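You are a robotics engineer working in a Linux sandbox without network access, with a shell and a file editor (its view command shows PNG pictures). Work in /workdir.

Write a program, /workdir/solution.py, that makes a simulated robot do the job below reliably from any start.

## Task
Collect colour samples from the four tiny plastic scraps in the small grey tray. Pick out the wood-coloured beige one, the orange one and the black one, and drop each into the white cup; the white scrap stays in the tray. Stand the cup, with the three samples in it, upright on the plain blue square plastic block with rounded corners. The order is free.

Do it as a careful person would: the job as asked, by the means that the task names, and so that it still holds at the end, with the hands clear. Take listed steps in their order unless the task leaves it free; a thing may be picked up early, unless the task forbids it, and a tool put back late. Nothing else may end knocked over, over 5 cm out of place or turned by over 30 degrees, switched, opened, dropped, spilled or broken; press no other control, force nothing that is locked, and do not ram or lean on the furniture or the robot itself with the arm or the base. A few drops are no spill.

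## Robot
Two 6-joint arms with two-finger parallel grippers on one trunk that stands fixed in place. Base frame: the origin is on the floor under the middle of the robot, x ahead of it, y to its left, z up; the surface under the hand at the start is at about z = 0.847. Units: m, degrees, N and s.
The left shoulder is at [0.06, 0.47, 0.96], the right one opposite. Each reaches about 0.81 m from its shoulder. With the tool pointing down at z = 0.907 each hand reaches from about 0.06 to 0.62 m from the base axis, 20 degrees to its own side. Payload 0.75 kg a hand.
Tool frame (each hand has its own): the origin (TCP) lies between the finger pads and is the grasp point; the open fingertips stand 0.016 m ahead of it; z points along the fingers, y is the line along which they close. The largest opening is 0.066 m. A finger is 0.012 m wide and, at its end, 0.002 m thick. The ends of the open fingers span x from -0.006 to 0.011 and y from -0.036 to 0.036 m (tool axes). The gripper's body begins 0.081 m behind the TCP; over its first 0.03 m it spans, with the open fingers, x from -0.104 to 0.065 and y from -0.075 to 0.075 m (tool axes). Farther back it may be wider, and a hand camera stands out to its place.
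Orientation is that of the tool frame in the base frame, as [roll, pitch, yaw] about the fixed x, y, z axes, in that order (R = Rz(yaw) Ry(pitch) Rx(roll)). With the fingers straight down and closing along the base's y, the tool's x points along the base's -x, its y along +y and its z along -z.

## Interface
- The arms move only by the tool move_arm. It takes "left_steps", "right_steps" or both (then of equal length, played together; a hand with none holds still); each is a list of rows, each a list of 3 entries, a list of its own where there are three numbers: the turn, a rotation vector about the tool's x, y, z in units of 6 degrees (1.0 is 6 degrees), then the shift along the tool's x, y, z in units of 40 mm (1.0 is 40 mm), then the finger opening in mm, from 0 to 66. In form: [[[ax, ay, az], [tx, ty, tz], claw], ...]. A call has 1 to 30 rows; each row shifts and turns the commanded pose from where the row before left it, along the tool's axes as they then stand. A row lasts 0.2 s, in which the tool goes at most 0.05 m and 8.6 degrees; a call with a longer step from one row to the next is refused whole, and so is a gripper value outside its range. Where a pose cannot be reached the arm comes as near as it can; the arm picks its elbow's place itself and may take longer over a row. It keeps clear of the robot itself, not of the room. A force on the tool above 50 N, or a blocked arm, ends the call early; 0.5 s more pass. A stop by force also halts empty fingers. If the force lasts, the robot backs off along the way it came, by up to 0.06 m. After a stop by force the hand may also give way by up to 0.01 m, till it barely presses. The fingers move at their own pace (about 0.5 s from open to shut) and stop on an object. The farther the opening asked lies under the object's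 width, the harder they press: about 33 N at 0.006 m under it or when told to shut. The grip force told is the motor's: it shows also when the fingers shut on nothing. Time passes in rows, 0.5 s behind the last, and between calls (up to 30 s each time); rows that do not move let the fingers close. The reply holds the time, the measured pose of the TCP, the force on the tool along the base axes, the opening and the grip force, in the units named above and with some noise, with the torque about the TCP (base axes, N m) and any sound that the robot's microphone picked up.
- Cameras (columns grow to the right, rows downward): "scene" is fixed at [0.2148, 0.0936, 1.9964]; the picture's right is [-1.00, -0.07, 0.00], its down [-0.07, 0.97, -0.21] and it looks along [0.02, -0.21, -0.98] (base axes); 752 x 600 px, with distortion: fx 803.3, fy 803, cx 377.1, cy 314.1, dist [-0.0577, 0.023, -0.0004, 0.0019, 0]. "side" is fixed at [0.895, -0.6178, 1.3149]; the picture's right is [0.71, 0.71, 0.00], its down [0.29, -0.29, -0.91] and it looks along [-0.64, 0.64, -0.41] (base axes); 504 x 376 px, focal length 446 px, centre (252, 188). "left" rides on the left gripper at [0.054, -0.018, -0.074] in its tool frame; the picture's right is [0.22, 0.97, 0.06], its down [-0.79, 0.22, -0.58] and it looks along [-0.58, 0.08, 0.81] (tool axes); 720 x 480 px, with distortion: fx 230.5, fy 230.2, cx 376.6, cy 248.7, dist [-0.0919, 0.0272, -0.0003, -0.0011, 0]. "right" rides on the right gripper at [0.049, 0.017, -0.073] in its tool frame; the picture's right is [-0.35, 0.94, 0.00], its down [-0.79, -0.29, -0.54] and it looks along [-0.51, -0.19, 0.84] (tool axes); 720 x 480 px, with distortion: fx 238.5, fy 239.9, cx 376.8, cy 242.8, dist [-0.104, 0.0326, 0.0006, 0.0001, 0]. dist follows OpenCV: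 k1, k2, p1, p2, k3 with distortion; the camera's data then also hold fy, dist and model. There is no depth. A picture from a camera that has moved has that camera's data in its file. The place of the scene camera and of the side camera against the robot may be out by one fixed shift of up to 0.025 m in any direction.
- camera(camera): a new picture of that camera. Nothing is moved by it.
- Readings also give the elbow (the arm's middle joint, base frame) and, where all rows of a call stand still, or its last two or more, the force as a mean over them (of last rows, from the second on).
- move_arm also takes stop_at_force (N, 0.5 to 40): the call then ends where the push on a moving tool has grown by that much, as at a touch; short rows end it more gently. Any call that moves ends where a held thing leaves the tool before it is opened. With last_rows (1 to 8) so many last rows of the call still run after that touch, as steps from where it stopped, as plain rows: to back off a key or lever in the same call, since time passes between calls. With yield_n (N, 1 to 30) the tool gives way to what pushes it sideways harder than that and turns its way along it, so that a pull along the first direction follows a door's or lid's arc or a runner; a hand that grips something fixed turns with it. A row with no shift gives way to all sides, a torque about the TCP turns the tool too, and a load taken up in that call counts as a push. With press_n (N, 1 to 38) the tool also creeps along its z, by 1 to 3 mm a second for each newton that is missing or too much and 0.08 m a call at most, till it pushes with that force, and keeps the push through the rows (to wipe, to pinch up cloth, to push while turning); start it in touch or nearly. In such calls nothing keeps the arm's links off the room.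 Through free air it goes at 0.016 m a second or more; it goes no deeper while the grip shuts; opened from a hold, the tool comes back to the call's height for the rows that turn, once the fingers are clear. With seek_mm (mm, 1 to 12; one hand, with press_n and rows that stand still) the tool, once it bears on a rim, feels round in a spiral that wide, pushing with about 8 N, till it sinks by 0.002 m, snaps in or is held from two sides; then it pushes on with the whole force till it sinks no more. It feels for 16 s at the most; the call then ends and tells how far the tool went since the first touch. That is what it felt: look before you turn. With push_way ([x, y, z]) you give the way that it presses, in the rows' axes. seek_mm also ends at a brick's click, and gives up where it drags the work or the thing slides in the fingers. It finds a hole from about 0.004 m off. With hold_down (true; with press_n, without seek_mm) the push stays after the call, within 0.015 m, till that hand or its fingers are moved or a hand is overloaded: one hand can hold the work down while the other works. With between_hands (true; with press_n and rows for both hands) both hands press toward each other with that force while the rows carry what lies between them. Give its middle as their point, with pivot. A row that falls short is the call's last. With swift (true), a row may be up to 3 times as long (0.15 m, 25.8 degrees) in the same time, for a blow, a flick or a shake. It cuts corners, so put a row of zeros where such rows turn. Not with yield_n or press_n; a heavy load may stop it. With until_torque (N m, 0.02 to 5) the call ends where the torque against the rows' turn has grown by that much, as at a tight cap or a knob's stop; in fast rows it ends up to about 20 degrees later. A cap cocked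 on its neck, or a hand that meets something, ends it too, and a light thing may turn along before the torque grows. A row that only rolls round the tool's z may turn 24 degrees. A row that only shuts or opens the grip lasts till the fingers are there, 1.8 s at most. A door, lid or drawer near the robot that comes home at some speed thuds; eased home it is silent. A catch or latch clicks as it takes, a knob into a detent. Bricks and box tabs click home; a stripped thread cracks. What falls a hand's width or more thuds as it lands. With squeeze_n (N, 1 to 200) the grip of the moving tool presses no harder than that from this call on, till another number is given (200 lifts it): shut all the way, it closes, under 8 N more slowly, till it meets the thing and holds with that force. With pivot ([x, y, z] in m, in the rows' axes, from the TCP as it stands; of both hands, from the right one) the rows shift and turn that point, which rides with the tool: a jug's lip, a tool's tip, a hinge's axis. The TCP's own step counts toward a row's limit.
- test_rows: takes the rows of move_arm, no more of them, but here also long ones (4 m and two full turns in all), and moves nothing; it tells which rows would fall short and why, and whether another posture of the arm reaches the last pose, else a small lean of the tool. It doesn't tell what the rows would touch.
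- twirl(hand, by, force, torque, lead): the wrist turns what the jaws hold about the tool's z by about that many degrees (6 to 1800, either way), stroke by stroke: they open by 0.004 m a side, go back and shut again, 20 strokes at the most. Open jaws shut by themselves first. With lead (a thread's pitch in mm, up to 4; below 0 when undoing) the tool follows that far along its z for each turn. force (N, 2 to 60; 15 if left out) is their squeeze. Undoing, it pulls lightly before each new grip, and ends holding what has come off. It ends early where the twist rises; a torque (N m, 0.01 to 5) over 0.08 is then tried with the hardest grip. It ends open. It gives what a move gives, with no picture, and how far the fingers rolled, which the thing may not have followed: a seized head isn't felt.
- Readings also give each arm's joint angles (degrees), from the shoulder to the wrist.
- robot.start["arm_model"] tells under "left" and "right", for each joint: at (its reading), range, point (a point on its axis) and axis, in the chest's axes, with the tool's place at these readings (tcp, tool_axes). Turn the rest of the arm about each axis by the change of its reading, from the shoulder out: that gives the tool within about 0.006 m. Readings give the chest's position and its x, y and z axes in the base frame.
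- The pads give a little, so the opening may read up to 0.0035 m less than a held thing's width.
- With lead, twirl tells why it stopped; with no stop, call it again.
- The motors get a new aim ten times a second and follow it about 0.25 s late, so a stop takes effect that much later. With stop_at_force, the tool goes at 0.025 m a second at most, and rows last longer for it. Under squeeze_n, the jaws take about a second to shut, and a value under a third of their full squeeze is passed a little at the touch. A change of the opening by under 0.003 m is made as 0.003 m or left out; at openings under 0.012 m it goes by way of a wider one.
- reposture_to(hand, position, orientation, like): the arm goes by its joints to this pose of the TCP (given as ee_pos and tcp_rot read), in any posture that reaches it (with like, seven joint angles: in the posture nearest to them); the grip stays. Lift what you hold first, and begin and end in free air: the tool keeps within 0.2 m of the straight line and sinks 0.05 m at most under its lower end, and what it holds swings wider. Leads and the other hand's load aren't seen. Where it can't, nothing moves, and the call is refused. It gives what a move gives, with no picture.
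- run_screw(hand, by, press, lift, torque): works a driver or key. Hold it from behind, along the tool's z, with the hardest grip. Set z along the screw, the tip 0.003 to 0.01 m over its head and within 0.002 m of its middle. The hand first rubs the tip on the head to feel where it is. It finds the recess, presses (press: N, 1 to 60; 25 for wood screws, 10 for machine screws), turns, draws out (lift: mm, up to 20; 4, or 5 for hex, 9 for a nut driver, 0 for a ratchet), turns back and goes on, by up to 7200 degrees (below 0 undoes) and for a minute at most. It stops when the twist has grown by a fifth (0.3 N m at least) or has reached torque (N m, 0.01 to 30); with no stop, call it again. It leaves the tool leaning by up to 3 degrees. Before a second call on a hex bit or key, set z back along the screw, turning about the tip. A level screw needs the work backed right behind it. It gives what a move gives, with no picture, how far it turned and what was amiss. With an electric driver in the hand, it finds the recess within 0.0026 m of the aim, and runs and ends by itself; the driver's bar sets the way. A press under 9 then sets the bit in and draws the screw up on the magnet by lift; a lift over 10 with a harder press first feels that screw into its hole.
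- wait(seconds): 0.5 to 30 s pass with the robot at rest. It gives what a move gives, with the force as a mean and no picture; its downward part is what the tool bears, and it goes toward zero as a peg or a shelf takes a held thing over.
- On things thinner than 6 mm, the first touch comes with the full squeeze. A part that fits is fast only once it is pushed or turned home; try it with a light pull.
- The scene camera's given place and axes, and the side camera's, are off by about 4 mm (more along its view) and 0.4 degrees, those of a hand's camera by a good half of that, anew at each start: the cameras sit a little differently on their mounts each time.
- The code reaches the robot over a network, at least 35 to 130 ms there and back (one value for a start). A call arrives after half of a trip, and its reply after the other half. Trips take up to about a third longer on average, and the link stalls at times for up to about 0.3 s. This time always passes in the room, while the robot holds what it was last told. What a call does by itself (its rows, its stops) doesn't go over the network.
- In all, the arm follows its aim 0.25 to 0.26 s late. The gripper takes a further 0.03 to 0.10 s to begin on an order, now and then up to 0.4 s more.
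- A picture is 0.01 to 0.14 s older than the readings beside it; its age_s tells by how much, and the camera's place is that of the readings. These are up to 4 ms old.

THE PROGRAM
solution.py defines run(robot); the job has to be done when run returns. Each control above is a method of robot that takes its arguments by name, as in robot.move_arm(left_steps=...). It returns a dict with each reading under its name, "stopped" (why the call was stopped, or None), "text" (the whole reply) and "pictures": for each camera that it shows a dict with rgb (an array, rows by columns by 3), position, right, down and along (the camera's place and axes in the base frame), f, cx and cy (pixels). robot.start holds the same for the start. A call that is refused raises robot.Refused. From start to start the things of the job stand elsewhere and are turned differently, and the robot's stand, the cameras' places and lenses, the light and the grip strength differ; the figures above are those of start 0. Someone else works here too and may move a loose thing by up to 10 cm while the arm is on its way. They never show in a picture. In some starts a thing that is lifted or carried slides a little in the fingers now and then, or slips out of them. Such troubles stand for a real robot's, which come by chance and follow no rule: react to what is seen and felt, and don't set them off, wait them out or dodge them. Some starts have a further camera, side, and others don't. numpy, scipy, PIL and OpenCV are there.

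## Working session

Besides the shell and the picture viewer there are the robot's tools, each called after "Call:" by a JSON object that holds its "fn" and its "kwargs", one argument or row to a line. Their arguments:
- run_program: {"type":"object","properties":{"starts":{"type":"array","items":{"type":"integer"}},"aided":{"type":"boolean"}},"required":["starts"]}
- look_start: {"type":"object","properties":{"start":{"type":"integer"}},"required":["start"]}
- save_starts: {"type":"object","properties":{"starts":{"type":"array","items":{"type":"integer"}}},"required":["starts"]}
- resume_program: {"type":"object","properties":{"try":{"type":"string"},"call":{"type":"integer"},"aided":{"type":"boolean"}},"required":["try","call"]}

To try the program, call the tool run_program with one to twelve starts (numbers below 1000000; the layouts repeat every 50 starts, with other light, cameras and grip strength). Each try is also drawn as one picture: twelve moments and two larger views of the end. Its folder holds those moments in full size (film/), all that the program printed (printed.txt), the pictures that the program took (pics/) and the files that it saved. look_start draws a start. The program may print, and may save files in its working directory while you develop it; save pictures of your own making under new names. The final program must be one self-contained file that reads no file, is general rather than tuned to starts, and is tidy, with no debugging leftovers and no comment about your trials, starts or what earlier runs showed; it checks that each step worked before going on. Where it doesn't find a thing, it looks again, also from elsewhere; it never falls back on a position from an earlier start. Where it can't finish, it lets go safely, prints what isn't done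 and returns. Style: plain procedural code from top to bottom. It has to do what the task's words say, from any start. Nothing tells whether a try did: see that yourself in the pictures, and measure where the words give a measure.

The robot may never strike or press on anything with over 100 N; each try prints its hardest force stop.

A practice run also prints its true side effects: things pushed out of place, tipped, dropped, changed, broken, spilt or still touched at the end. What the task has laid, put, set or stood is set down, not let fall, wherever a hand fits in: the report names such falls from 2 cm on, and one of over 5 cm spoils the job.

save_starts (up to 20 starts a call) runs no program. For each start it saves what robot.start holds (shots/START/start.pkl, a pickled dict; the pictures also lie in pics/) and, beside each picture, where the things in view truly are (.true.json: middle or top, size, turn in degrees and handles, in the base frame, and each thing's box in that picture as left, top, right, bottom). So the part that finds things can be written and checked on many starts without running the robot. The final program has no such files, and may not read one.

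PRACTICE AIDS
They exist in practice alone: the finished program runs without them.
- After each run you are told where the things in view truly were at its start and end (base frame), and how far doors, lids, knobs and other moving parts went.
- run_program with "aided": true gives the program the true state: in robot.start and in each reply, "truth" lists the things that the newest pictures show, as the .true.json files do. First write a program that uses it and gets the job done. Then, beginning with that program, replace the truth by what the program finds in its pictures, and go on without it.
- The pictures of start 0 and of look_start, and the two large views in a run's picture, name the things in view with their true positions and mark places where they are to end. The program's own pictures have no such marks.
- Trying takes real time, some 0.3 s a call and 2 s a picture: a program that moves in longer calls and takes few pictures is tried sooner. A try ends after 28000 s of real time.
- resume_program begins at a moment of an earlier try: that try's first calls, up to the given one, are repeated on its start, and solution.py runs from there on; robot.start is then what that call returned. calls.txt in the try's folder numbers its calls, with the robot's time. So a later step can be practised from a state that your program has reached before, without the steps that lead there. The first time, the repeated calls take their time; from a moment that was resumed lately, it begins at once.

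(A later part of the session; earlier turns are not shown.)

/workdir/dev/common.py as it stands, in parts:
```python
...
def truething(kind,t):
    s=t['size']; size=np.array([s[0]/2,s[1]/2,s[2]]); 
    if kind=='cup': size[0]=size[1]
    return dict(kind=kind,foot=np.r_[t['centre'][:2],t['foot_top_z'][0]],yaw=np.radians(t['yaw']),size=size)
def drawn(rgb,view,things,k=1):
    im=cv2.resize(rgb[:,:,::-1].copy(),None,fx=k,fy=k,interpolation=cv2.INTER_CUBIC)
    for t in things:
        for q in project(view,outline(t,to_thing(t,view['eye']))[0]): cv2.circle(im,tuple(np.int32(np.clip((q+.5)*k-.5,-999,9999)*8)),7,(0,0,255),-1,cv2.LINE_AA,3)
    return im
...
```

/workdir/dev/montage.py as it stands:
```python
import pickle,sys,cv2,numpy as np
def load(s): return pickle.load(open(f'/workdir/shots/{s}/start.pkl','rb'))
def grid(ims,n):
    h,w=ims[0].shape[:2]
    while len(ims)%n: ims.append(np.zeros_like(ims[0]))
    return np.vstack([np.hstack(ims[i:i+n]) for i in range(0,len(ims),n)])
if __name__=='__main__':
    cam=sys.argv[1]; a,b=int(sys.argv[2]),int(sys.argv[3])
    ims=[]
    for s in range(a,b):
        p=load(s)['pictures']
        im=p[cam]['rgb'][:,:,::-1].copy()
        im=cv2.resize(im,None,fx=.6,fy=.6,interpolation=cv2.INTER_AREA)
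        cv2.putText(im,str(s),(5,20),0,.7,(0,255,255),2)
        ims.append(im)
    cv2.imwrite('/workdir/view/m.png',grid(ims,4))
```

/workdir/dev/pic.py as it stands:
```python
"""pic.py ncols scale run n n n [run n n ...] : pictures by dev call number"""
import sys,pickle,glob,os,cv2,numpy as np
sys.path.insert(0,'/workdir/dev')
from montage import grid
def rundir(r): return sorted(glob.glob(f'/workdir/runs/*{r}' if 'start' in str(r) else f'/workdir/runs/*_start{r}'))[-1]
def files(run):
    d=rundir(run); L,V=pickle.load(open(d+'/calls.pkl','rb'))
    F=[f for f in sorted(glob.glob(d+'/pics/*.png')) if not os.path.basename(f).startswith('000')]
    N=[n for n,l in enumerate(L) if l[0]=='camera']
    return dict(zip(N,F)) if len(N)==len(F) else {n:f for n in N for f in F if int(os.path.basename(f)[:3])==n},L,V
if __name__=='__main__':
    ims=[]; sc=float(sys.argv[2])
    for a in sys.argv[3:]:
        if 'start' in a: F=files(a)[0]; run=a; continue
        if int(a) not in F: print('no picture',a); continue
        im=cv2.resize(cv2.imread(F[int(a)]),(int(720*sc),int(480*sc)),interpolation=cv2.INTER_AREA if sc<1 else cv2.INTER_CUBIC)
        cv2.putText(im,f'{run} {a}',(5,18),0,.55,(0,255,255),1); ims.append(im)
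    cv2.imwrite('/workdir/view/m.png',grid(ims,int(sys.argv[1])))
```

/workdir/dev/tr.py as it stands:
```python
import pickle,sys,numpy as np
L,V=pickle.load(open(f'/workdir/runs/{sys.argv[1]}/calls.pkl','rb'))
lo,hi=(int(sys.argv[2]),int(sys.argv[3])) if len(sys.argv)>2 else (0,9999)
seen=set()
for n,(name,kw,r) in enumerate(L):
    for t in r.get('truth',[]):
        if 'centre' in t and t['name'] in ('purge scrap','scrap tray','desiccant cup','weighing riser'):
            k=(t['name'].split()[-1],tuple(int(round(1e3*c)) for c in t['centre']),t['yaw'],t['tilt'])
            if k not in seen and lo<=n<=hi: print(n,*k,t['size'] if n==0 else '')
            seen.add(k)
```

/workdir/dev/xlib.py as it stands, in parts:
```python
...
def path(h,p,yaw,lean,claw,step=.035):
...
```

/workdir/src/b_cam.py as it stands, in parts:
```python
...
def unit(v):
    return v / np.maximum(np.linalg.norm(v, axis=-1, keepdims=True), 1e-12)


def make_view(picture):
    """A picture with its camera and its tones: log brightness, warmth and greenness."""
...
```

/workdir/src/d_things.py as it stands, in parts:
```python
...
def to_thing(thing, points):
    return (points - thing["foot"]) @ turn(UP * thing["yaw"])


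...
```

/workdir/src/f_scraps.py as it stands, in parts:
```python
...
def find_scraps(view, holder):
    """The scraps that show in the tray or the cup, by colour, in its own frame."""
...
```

```bash
cd /workdir; for s in 0 1 2 3 4 6 7 18; do echo "== $s"; grep -E "grip<|[a-z]{3,} [a-z]{2,} [a-z]{2,} [a-z]+ [a-z]+ " runs/008_start$s/dev.txt | cut -c1-220; done; for s in 2 4 7 18; do echo == $s; grep -E "plan" runs/008_start$s/dev.txt; done; cat runs/008_start0/printed.txt
```

```text
== 0
 16 t25 r grip<run<run [390, 27, 7, 153, 5, 4] lag [2.2 0.3 1.4] F [4, 6, 5] w16.5 g10 
 25 t35 r grip<run<run [291, -220, 55, 58, -2, -3] lag [2.8 1.5 4. ] F [1, 0, 4] w25.3 g0 
 39 t51 r grip<run<run [368, 42, 6, 117, -6, 16] lag [ 1.5 -1.6  0.2] F [-4, -8, 5] w15.5 g10 
 48 t62 r grip<run<run [293, -216, 58, 106, 2, 8] lag [1.5 0.8 2.8] F [3, 6, 6] w24.5 g0 
 62 t78 r grip<run<run [337, 2, 6, -18, -12, 5] lag [1.6 0.6 1.4] F [4, 6, 7] w16.3 g10 
 71 t88 r grip<run<run [289, -219, 58, -12, 2, 1] lag [3.3 0.8 5.4] F [3, 1, 6] w25.3 g0 
 82 t100 r grip<run<run [261, -197, 51, 54, 4, -3] lag [2.3 1.9 3.4] F [0, 2, 6] w3.2 g17 
 93 t108 r grip<run<run [329, -360, 77, 22, 2, -6] lag [0.1 0.2 3. ] F [-6, -2, 0] w20.3 g0 
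== 1
 16 t22 r grip<run<run [333, -288, 6, 19, -12, -3] lag [ 3.2 -0.1  4. ] F [-1, -1, 3] w15.8 g10 
 25 t32 r grip<run<run [423, -84, 48, 57, 2, -1] lag [ 2.3 -1.1  3.9] F [3, 2, 5] w25.0 g0 
 39 t47 r grip<run<run [350, -212, 6, 99, -1, 15] lag [ 2.6 -1.1  3.6] F [-6, -4, 2] w16.0 g10 
 48 t58 r grip<run<run [423, -79, 50, 74, 1, 2] lag [ -0.5  -2.  -20.6] F [13, 14, -1] w25.0 g0 
 62 t72 r grip<run<run [380, -241, 7, 6, 18, 0] lag [2.2 0.7 1.9] F [1, 2, 6] w15.7 g10 
 71 t81 r grip<run<run [421, -85, 49, 81, 0, -1] lag [  1.2  -3.5 -20.1] F [18, 18, 0] w24.6 g0 
 83 t97 l grip<run<run [384, -85, 53, -90, 6, -25] lag [  1.2   1.5 -18. ] F [18, -25, 1] w4.3 g16 
 94 t106 l grip<run<run [390, 119, 81, -76, 12, -23] lag [-1.3  1.9  3.8] F [-10, 11, -3] w20.2 g0 
== 2
 16 t24 l grip<run<run [416, 164, 9, -20, -12, 5] lag [ -2.7  -0.6 -11.6] F [17, -14, 0] w13.2 g10 
 25 t34 l grip<run<run [433, -124, 64, -63, 18, -34] lag [-2.7  0.4  3.3] F [-21, 30, -4] w22.3 g0 
 39 t48 l grip<run<run [437, 109, 14, -43, 1, 1] lag [ 1.1 -1.8  5.6] F [-4, 6, 2] w0.0 g26 
 48 t57 l grip<run<run [443, -134, 64, -62, 26, -33] lag [-0.7 -0.3  2.4] F [-6, 11, 1] w10.1 g0 
 62 t72 l grip<run<run [435, 138, 19, -42, 1, -1] lag [-0.2 -1.6  1. ] F [4, -3, 2] w0.0 g0 
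 71 t82 l grip<run<run [437, -134, 63, -65, 18, -39] lag [-0.8 -0.7  6.7] F [-5, 8, 3] w8.0 g0 
 83 t98 r grip<run<run [406, -105, 54, 48, 5, -4] lag [1.  0.7 3.6] F [-5, -6, 1] w2.3 g17 
 94 t107 r grip<run<run [378, -263, 85, 33, 5, -4] lag [1.9 1.7 3.8] F [3, 2, 2] w20.4 g0 
== 3
 16 t22 l grip<run<run [301, 233, 7, -90, -8, 6] lag [ 2.2 -1.9  4.3] F [2, -3, 5] w15.2 g11 
 25 t32 l grip<run<run [328, 21, 48, -70, -2, 3] lag [ 2.8 -1.1  3.7] F [1, 0, 4] w24.2 g0 
 39 t44 l grip<run<run [297, 189, 4, -19, -1, 0] lag [ 3.1 -2.3  4.4] F [6, -5, 7] w15.0 g11 
 48 t56 l grip<run<run [323, 19, 48, -47, -4, -4] lag [ -1.8  -0.5 -14.7] F [11, -19, 0] w23.9 g0 
 62 t69 l grip<run<run [325, 215, 6, -7, 3, 4] lag [ 2.5 -3.3  5.4] F [5, -7, 8] w14.5 g11 
 71 t81 l grip<run<run [327, 22, 47, -106, -2, -2] lag [-0.5 -0.8  5.2] F [1, -1, 4] w23.5 g0 
 83 t96 r grip<run<run [297, 34, 43, 74, 6, -1] lag [-2.7 -0.3 -0.6] F [-10, -21, 0] w3.0 g14 
 94 t106 r grip<run<run [405, -153, 74, 51, 6, -2] lag [ 0.8 -1.2 -0.4] F [-7, -8, -4] w20.0 g0 
== 4
 17 t27 r grip<run<run [354, 80, 5, 7, 7, 11] lag [0.2 0.3 1.7] F [-12, -23, 1] w15.8 g10 
 26 t39 r grip<run<run [362, -231, 58, 51, 1, 1] lag [2.4 1.4 6.4] F [1, 0, 5] w23.6 g0 
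 40 t55 r grip<run<run [345, 117, 12, -17, -4, 25] lag [ 0.7 -0.8 -1.3] F [-20, -31, -2] w0.0 g10 
 49 t68 r grip<run<run [361, -222, 40, 8, 1, 7] lag [2.1 2.  7.3] F [0, 0, 5] w8.0 g0 
 63 t83 r grip<run<run [376, 66, 5, 10, 19, 6] lag [1.4 1.4 1.1] F [8, 18, 7] w14.6 g11 
 72 t93 r grip<run<run [370, -226, 62, 46, 12, 6] lag [1.5 1.7 7.1] F [1, 2, 7] w23.6 g0 
 83 t106 r grip<run<run [341, -203, 54, 43, 4, -4] lag [2.  2.1 6.4] F [-1, -2, 4] w3.0 g15 
 94 t116 r grip<run<run [478, -359, 76, 14, 2, -6] lag [3.3 3.1 6.5] F [3, 2, 5] w20.0 g0 
== 6
 16 t25 l grip<run<run [389, 126, 4, 4, 1, 0] lag [-0.8 -2.3  5.1] F [-5, 4, 2] w13.6 g10 
 25 t35 l grip<run<run [387, -87, 50, -57, 11, -18] lag [-1.5 -0.   2.7] F [-17, 27, -4] w22.4 g0 
 39 t49 l grip<run<run [363, 178, 5, -64, 0, 1] lag [ 0.8 -3.4  4.7] F [2, -2, 8] w13.6 g10 
 48 t58 l grip<run<run [390, -85, 53, -52, 14, -19] lag [ 1.7 -0.2  7.4] F [2, -2, 4] w22.6 g0 
 62 t75 l grip<run<run [402, 154, 6, 27, 17, 7] lag [ 1.  -3.   5.7] F [-3, 2, 4] w14.2 g10 
 71 t86 l grip<run<run [387, -83, 55, -50, 13, -17] lag [0.5 0.1 2.5] F [0, -1, 3] w23.2 g0 
 83 t102 r grip<run<run [411, -99, 49, 55, -4, 4] lag [0.5 0.2 0.9] F [9, 7, 6] w3.0 g14 
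 94 t112 r grip<run<run [359, -316, 78, 38, -2, 5] lag [1.3 0.8 5.6] F [1, 0, 1] w19.8 g0 
== 7
 17 t27 r grip<run<run [341, 92, 7, 71, 2, 15] lag [0.5 1.2 3.4] F [-14, -26, 1] w14.2 g12 
 26 t39 r grip<run<run [481, -83, 48, 68, 6, 2] lag [-1.5  1.8  2.3] F [12, 12, 4] w23.0 g0 
 41 t60 l grip<run<run [341, 154, 8, 88, -9, 7] lag [ 3.1 -1.   5.8] F [-1, 2, 3] w14.4 g10 
 50 t74 l grip<run<run [478, -90, 63, -47, 21, -28] lag [2.1 1.5 2.2] F [0, 1, 4] w23.4 g0 
 65 t92 r grip<run<run [362, 131, 5, 33, 22, 20] lag [-0.9 -0.1 -1.8] F [6, 13, 3] w0.3 g0 
 74 t102 r grip<run<run [473, -73, 42, 42, 1, 11] lag [-1.1  2.2  6.3] F [3, 2, 5] w8.5 g0 
 85 t115 r grip<run<run [441, -70, 49, 70, 6, -1] lag [-1.6  1.8 -0.5] F [0, -1, 2] w3.8 g13 
 96 t124 r grip<run<run [453, -241, 80, 53, 6, -1] lag [ 0.4  2.2 -2.8] F [8, 5, 2] w19.8 g0 
== 18
 16 t25 r grip<run<run [375, 54, 19, 118, -18, 36] lag [ 4.  -1.9  7.5] F [-15, -18, 5] w0.0 g12 
 25 t37 r grip<run<run [421, -261, 47, 19, 5, 2] lag [ 2.9 -0.3  4. ] F [3, 1, 6] w8.1 g0 
== 2
  plan left orange [-20.1 -12.9   1.   -0.5  -0.   28.5] 0.9
  plan right orange [30.5 35.2 22.8  3.5 -2.8 29.2] 149.6
  plan left beige [-42.4  -1.    0.9   0.1   0.3  30. ] 0.0
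  plan right beige [68.3 31.9 -0.  -0.3 -0.6 28.9] 20.8
  plan left black [-41.3  -0.3   0.    0.    0.   31. ] 0.0
  plan right black [ 90.3  39.2 -10.5  -1.4  -1.3  30.3] 39.2
== 4
  plan left orange [-36.7  -0.7  -0.2   0.   -0.2  30.6] 0.1
  plan right orange [ 6.4  8.8 10.6  0.1  0.5 30.8] 2.3
  plan left beige [-17.2 -13.4  17.5   0.1   0.6  26.9] 13.2
  plan right beige [-16.9 -11.3  22.8   2.    1.2  29.4] 14.4
  plan left black [-13.5   1.6  -0.2  -0.   -0.3  30.3] 0.2
  plan right black [10.3 19.7  2.4 -0.6  0.4 29.1] 2.0
== 7
  plan left orange [-49.6   1.5   0.3   0.    0.   29.5] 0.0
  plan right orange [70.8 14.5  2.9  0.1  0.2 27.9] 1.3
  plan left beige [87.4  7.   9.4  0.4 -0.6 30.3] 3.1
  plan right beige [18.2 18.4 22.2 -0.6  1.1 31. ] 13.7
  plan left black [-5.6  3.4  2.7 -0.1 -0.1 30.7] 0.4
  plan right black [33.2 29.4  4.8 -1.   0.5 28.4] 6.0
== 18
  plan left orange [-15.2   3.9  20.9   4.   -3.6  27.6] 91.5
  plan right orange [117.   39.9   0.4  -3.1  -1.3  22.3] 63.3
    plans = {hand: plan_pick(job, job[hand], colour) for hand in HANDS}
  File "solution.py", line 724, in plan_pick
```

```bash
cd /workdir && sed -n '/^ 31 /,/^ 41 /p;/^ 54 /,/^ 64 /p' runs/008_start2/dev.txt | grep -v scraps | cut -c1-170; echo; sed -n '/^ 57 /,/^ 67 /p' runs/008_start7/dev.txt | cut -c1-170; python3 dev/tr.py 008_start7 56 68; python3 dev/pic.py 4 0.6 008_start7 60 62 64 66 008_start4 35 37 39 41 008_start18 7 13 15 30
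```

```text
 31 t40 l go_through<travel<run [438, 110, 59, -42, -1, 2] lag [ -0.2   0.4 -12.4] F [24, -22, 4] w30.2 g0 
 32   left sees tray 0/1 score 0.75 m0.82 v0.78 c1 [436.6 126.9 851.8] 77 [71.5 47.3 45.5] err [-0.7 -0.4  0.   0.1 -3.2 -3.2]
 33 t41 l ease_to<run<run [436, 111, 44, -43, -1, 1] lag [ -0.7   1.7 -15. ] F [24, -20, 0] w30.2 g0 
   ease miss [-0.6  1.4 -2.2 -0.1 -0.5 -0.1]
 34   left sees tray 1/3 score 0.65 m0.72 v0.77 c0 [436.7 127.  851.8] 77 [71.5 47.4 45.5] err [-0.7 -0.4 -0.   0.2 -3.7 -3.2]
 35 t43 l ease_to<run<run [438, 109, 39, -43, 1, 1] lag [ 0.4 -0.  -1.9] F [13, -11, 4] w30.2 g0 
   ease miss [ 1.2 -1.3 12.8 -0.2  1.  -0.7]
 36   left sees tray 1/3 score 0.53 m0.59 v0.77 c0 [436.7 127.1 851.8] 77 [71.5 47.4 45.5] err [-0.6 -0.6  0.   0.1 -3.8 -3.3]
 37 t45 l ease_to<run<run [438, 109, 16, -43, 1, 1] lag [ 1.3 -2.   8. ] F [4, -3, 6] w30.2 g0 
   ease miss [ 0.9 -1.9  9.8 -0.1  0.9 -0.7]
 38   left sees tray 1/3 score 0.44 m0.53 v0.70 c1 [436.6 126.8 851.8] 77 [71.6 47.4 45.5] err [-0.4 -0.1  0.3 -0.1 -3.  -3.5]
 39 t48 l grip<run<run [437, 109, 14, -43, 1, 1] lag [ 1.1 -1.8  5.6] F [-4, 6, 2] w0.0 g26 
 41 t50 l go_through<run<run [434, 111, 62, -43, -2, 3] lag [ -2.9   1.4 -19.7] F [-2, 0, -9] w0.0 g26 
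 54 t64 l go_through<travel<run [434, 139, 63, -41, -1, 1] lag [-1.2 -1.2 -7.8] F [15, -13, 4] w31.1 g0 
 55   left sees tray 0/1 score 0.89 m0.97 v0.73 c1 [436.4 126.4 850.7] 78 [71.7 47.5 46.3] err [-0.9 -0.8  0.2  0.2 -3.  -3.1]
 56 t65 l ease_to<run<run [434, 141, 41, -41, -1, 1] lag [ -1.5  -0.3 -13.9] F [21, -17, 0] w31.1 g0 
   ease miss [-0.2  1.  -5.4 -0.  -1.   0.5]
 57   left sees tray 0/3 score 0.73 m0.84 v0.65 c0 [436.4 126.4 850.7] 78 [71.7 47.5 46.3] err [-0.8 -1.   0.3  0.3 -2.9 -3.1]
 58 t67 l ease_to<run<run [434, 142, 28, -41, 0, 0] lag [ -0.9   1.  -12.5] F [19, -15, 0] w31.1 g0 
   ease miss [ 0.5  1.5  1.6  0.2 -0.  -0.2]
 59   left sees tray 1/3 score 0.64 m0.75 v0.62 c0 [436.3 126.4 850.7] 78 [71.7 47.5 46.3] err [-0.6 -0.9  0.3  0.5 -2.9 -3.2]
 60 t68 l ease_to<run<run [435, 139, 19, -41, 1, -1] lag [ 0.2 -1.1  1. ] F [10, -7, 4] w31.1 g0 
   ease miss [ 1.2 -1.8 13.3  0.1  1.  -0.9]
 61   left sees tray 0/3 score 0.59 m0.71 v0.61 c0 [436.3 126.3 850.7] 78 [71.7 47.5 46.2] err [-0.6 -1.   0.5  0.6 -2.9 -3.2]
 62 t72 l grip<run<run [435, 138, 19, -42, 1, -1] lag [-0.2 -1.6  1. ] F [4, -3, 2] w0.0 g0 
 64 t73 l go_through<run<run [431, 141, 63, -42, -2, 2] lag [ -2.7   0.9 -18.1] F [-2, 0, -10] w0.0 g0 

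 57 t85 r go_through<travel<run [337, 110, 83, 34, 22, 21] lag [-0.6  1.1  8.7] F [2, 4, 5] w28.0 g0 
 58   right sees tray 0/1 score 0.87 m0.91 v0.90 c2 [345.9 108.8 849.2] 84 [69.  44.8 44.7] err [-0.2  1.   2.2 -0.  -2.2  1.7]
 58   scraps ora a0 (-0.5 -0.3) bei a0 (-43.4 -3.0) whi a76 (-43.3 -11.7) bla a193 (25.0 -15.3)
 59 t86 r ease_to<run<run [344, 114, 44, 34, 22, 20] lag [-2.4 -0.9  3.2] F [-6, -13, 1] w28.0 g0 
   ease miss [-2.2 -2.4 -5.2  0.5 -0.4 -0.2]
 60   right sees tray 0/3 score 0.63 m0.70 v0.76 c0 [346.  108.8 849.1] 84 [69.  44.9 44.8] err [-0.3  0.9  2.5  0.3 -2.3  1.8]
 60   scraps ora a0 (-0.0 -0.4) bei a3 (-43.5 -1.6) whi a79 (-43.3 -11.7) bla a220 (24.3 -14.3)
 61 t88 r ease_to<run<run [353, 124, 29, 33, 22, 20] lag [-2.2  0.2  2.6] F [-12, -25, -2] w28.0 g0 
   ease miss [ 0.1  1.  -0.3 -0.1 -0.1 -0.2]
 62   right sees tray 0/3 score 0.43 m0.54 v0.64 c0 [346.  108.8 849. ] 84 [69.  44.9 44.9] err [-0.4  0.8  2.8 -0.1 -2.2  1.8]
 62   scraps ora a0 (-0.0 -0.4) bei a2 (-45.8 -8.1) whi a101 (-43.7 -11.1) bla a245 (24.0 -13.7)
 63 t90 r ease_to<run<run [360, 130, 8, 33, 22, 20] lag [-2.4 -1.   1.4] F [-12, -26, 0] w28.0 g0 
   ease miss [-0.7 -1.3 -1.1 -0.2 -0.2 -0.7]
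 64   right sees tray 0/3 score 0.33 m0.53 v0.35 c1 [346.  108.9 849.1] 84 [69.  44.9 44.8] err [-0.3  0.1  1.6  0.1 -1.7  2. ]
 64   scraps ora a0 (-0.0 -0.4) bei a2 (32.5 -7.5) whi a120 (-43.9 -10.5) bla a209 (22.6 -14.2)
 65 t92 r grip<run<run [362, 131, 5, 33, 22, 20] lag [-0.9 -0.1 -1.8] F [6, 13, 3] w0.3 g0 
 67 t94 r go_through<run<run [342, 112, 63, 34, 21, 19] lag [ -0.1  -1.  -20.9] F [12, 28, 0] w0.3 g0 
65 scrap (371, 140, 854) -125.0 0 
```

View /workdir/view/m.png

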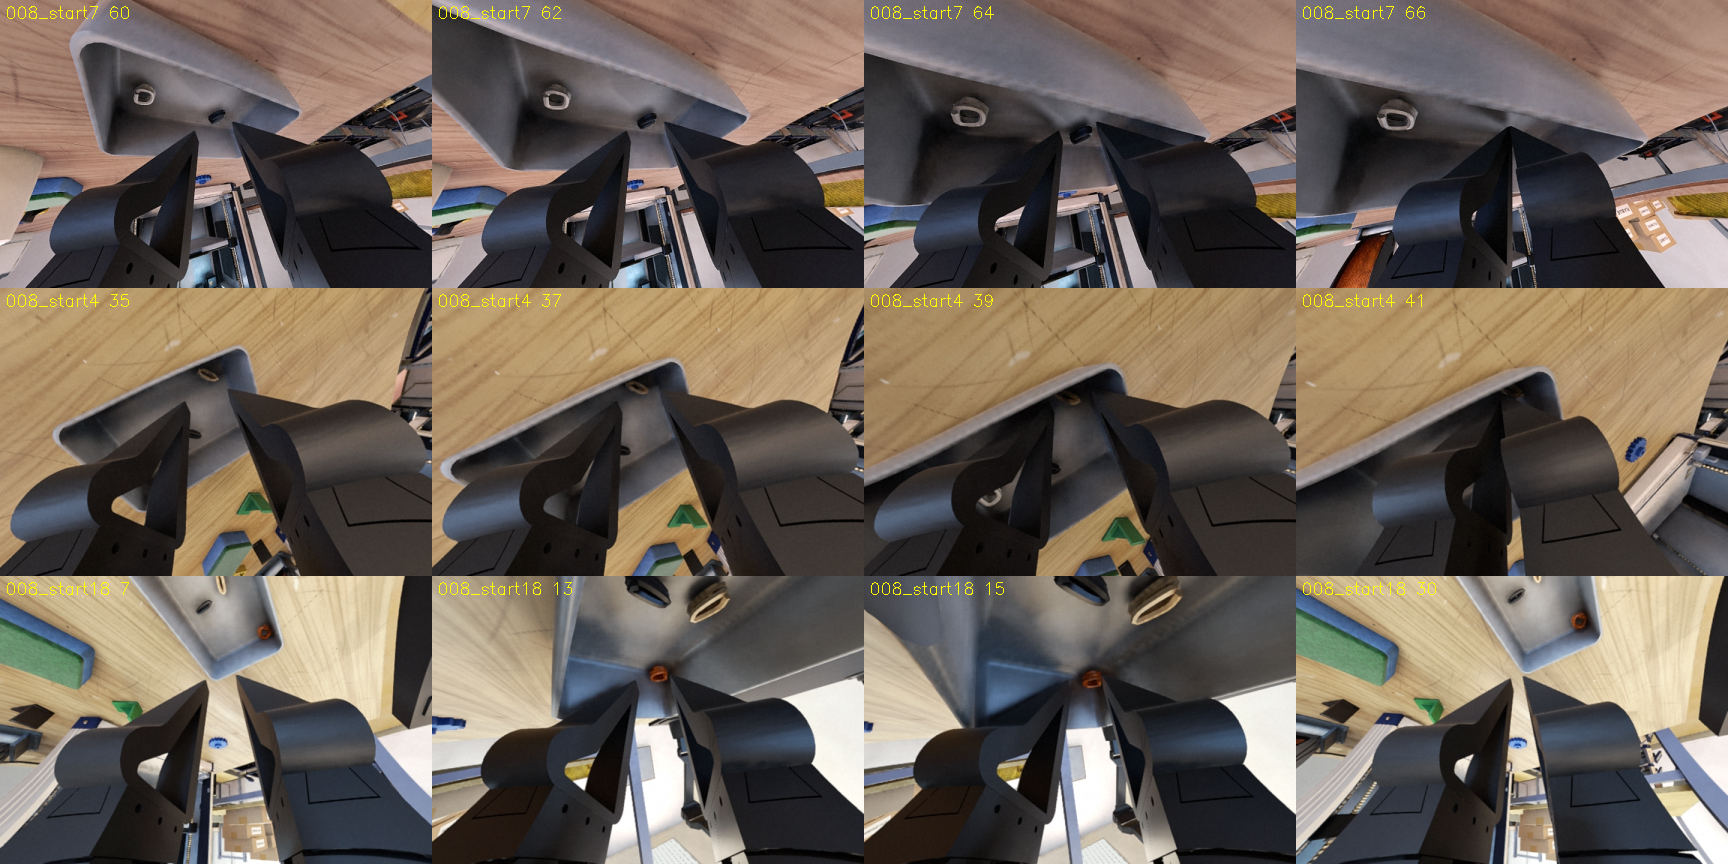

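```bash
cd /workdir && cat > dev/scr2.py <<'EOF'
from common import *
from pic import files
def dataset(runs):
    for run in runs:
        F,L,V=files(run); tray=None; T={}
        for n,(name,kw,r) in enumerate(L):
            for t in r.get('truth',[]):
                if t['name']=='scrap tray' and 'centre' in t: tray=t
            T[n]=(tray,[t for t in r.get('truth',[]) if t['name']=='purge scrap'])
        first=[T[n][0] for n in T if T[n][0]]
        if not first: continue
        for d in V:
            n=d['n']; tray,sc=T[n]; tray=tray or first[0]
            if d['thing']['kind']!='tray': continue
            rgb=cv2.imread(F[n])[:,:,::-1].copy(); p=list(L[n][2]['pictures'].values())[0]
            v=dict(make_view(dict(p,rgb=rgb)),**d['view']); v['free']=np.float32(np.unpackbits(d['free']).reshape(rgb.shape[:2]))
            tt=truething('tray',tray); t=d['thing']
            if np.cos(tt['yaw']-t['yaw'])<0: tt['yaw']+=np.pi
            yield run,n,v,t,tt,rgb,to_thing(tt,np.array([q['centre'] for q in sc]).reshape(-1,3))
if __name__=='__main__':
    R=[]
    for run,n,v,t,tt,rgb,tr in dataset([os.path.basename(f) for a in sys.argv[1:] for f in sorted(glob.glob('/workdir/runs/'+a))]):
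        eye=to_thing(t,v['eye'])
        for c,f in find_scraps(v,t).items():
            if f['area']<=40 or not len(tr): continue
            d=f['at'][:2]-tr[:,:2]; d=d[np.linalg.norm(d,axis=1).argmin()]*1e3; sl=(eye[:2]-f['at'][:2])/(eye[2]-.01); u=unit(sl)
            R.append((c,np.linalg.norm(sl),d@u,d@[-u[1],u[0]],f['area'],run,n,(t['size'][2]-tt['size'][2])*1e3,f.get('whole',True)))
    for c in ('orange','beige','white','black'):
        for lo,hi in ((0,.3),(.3,.6),(.6,.9),(.9,9)):
            a=np.array([r[2:5] for r in R if r[0]==c and lo<=r[1]<hi and np.hypot(*r[2:4])<12 and r[8]])
            if len(a): print(c,lo,len(a),'along',np.percentile(a[:,0],[0,10,50,90,100]),'across',np.percentile(a[:,1],[0,10,50,90,100]),'area',np.percentile(a[:,2],[0,10,50,100]).round())
    print([(r[0],r[5],r[6],int(r[4]),int(np.hypot(*r[2:4]))) for r in R if np.hypot(*r[2:4])>=12 and r[0]!='white'])
    print('tray height err',{r[5][4:]:round(float(r[7]),1) for r in R})
EOF
python3 dev/scr2.py '00[78]_*'
```

```text
orange 0 17 along [-0.4 -0.3  0.2  0.6  0.8] across [-0.6 -0.1  0.2  0.4  0.6] area [123. 135. 142. 163.]
orange 0.3 23 along [-3.  -0.5  1.1  1.9  3. ] across [-3.8 -0.9 -0.4  0.5  1.1] area [ 75.  78. 160. 184.]
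orange 0.6 6 along [0.1 0.4 2.1 3.  3.1] across [-1.3 -0.7  0.2  3.7  6.6] area [ 66.  68. 173. 188.]
orange 0.9 5 along [2.4 2.9 3.7 6.1 7.5] across [-0.8  1.7  6.   7.4  7.6] area [126. 128. 131. 195.]
beige 0 15 along [-1.6 -0.7 -0.   0.6  0.8] across [-3.  -1.1  0.1  1.   1.3] area [ 65.  81. 112. 158.]
beige 0.3 37 along [-2.9 -1.2  0.   1.5  6.8] across [-3.2 -1.3 -0.4  0.3  0.8] area [ 47.  61. 129. 193.]
beige 0.6 23 along [-5.1 -4.1  0.2  1.8  3.9] across [-2.9 -1.4  0.2  3.3  4.8] area [ 46.  53. 130. 186.]
beige 0.9 5 along [-5.7 -5.1  1.6  2.8  3.1] across [-3.9 -2.6  1.2  7.5  8.4] area [ 51.  76. 143. 187.]
white 0 15 along [-2.2 -2.  -0.8  0.3  0.8] across [-2.6 -2.2 -1.  -0.2 -0. ] area [ 57.  58.  90. 110.]
white 0.3 21 along [-2.4 -2.3 -0.6  2.6  4.8] across [-4.3 -2.3 -1.   0.9  2.2] area [48. 51. 78. 99.]
white 0.6 17 along [-4.2 -2.9 -1.3 -0.3  4. ] across [-3.6 -2.9 -1.3  0.2  1.7] area [ 41.  50.  99. 131.]
white 0.9 16 along [-4.6 -3.9 -2.2  0.1  0.5] across [-2.5 -2.1 -1.5 -0.   0.3] area [ 44.  77. 111. 170.]
black 0 31 along [-1.3 -0.7  0.3  1.6  1.9] across [-1.1 -0.4  0.4  1.5  2.8] area [ 90.  96. 122. 168.]
black 0.3 32 along [-1.8  0.1  1.1  2.8  6.6] across [-3.3 -1.6 -0.   1.   6.5] area [ 46.  68. 112. 182.]
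black 0.6 25 along [-4.9 -0.9  1.9  3.5  4.3] across [-4.7 -2.1  0.3  4.1  5.5] area [ 52.  69. 147. 211.]
black 0.9 16 along [1.3 1.4 5.  7.7 8.7] across [-1.7 -1.6  0.1  2.5  4.1] area [ 73. 108. 186. 246.]
[('black', '008_start1', 13, 73, 43), ('black', '008_start1', 15, 57, 42), ('black', '008_start2', 36, 122, 47), ('black', '008_start2', 38, 138, 45), ('black', '008_start3', 11, 54, 35)]
tray height err {'start5': -0.1, 'start0': 0.2, 'start1': -1.2, 'start18': -1.2, 'start2': -0.7, 'start3': -0.9, 'start4': -2.2, 'start6': -1.8, 'start7': -3.2}
```

```bash
cd /workdir && cat > dev/ov.py <<'EOF'
from scr2 import *
ims=[]; want={}
for a in sys.argv[1:]:
    if 'start' in a: run=a; want[run]=[]
    else: want[run].append(int(a))
for run,n,v,t,tt,rgb,tr in dataset(want):
    if n in want[run]:
        im=drawn(np.uint8(255*(rgb/255.)**.7),v,[t],1.25)[:400]; cv2.putText(im,f'{run} {n}',(5,18),0,.55,(0,255,255),1); ims.append(im)
cv2.imwrite('/workdir/view/m.png',grid(ims,2))
EOF
python3 dev/ov.py 008_start7 60 62 008_start2 34 36 007_start5 13 008_start4 37
```

```text
(no output)
```

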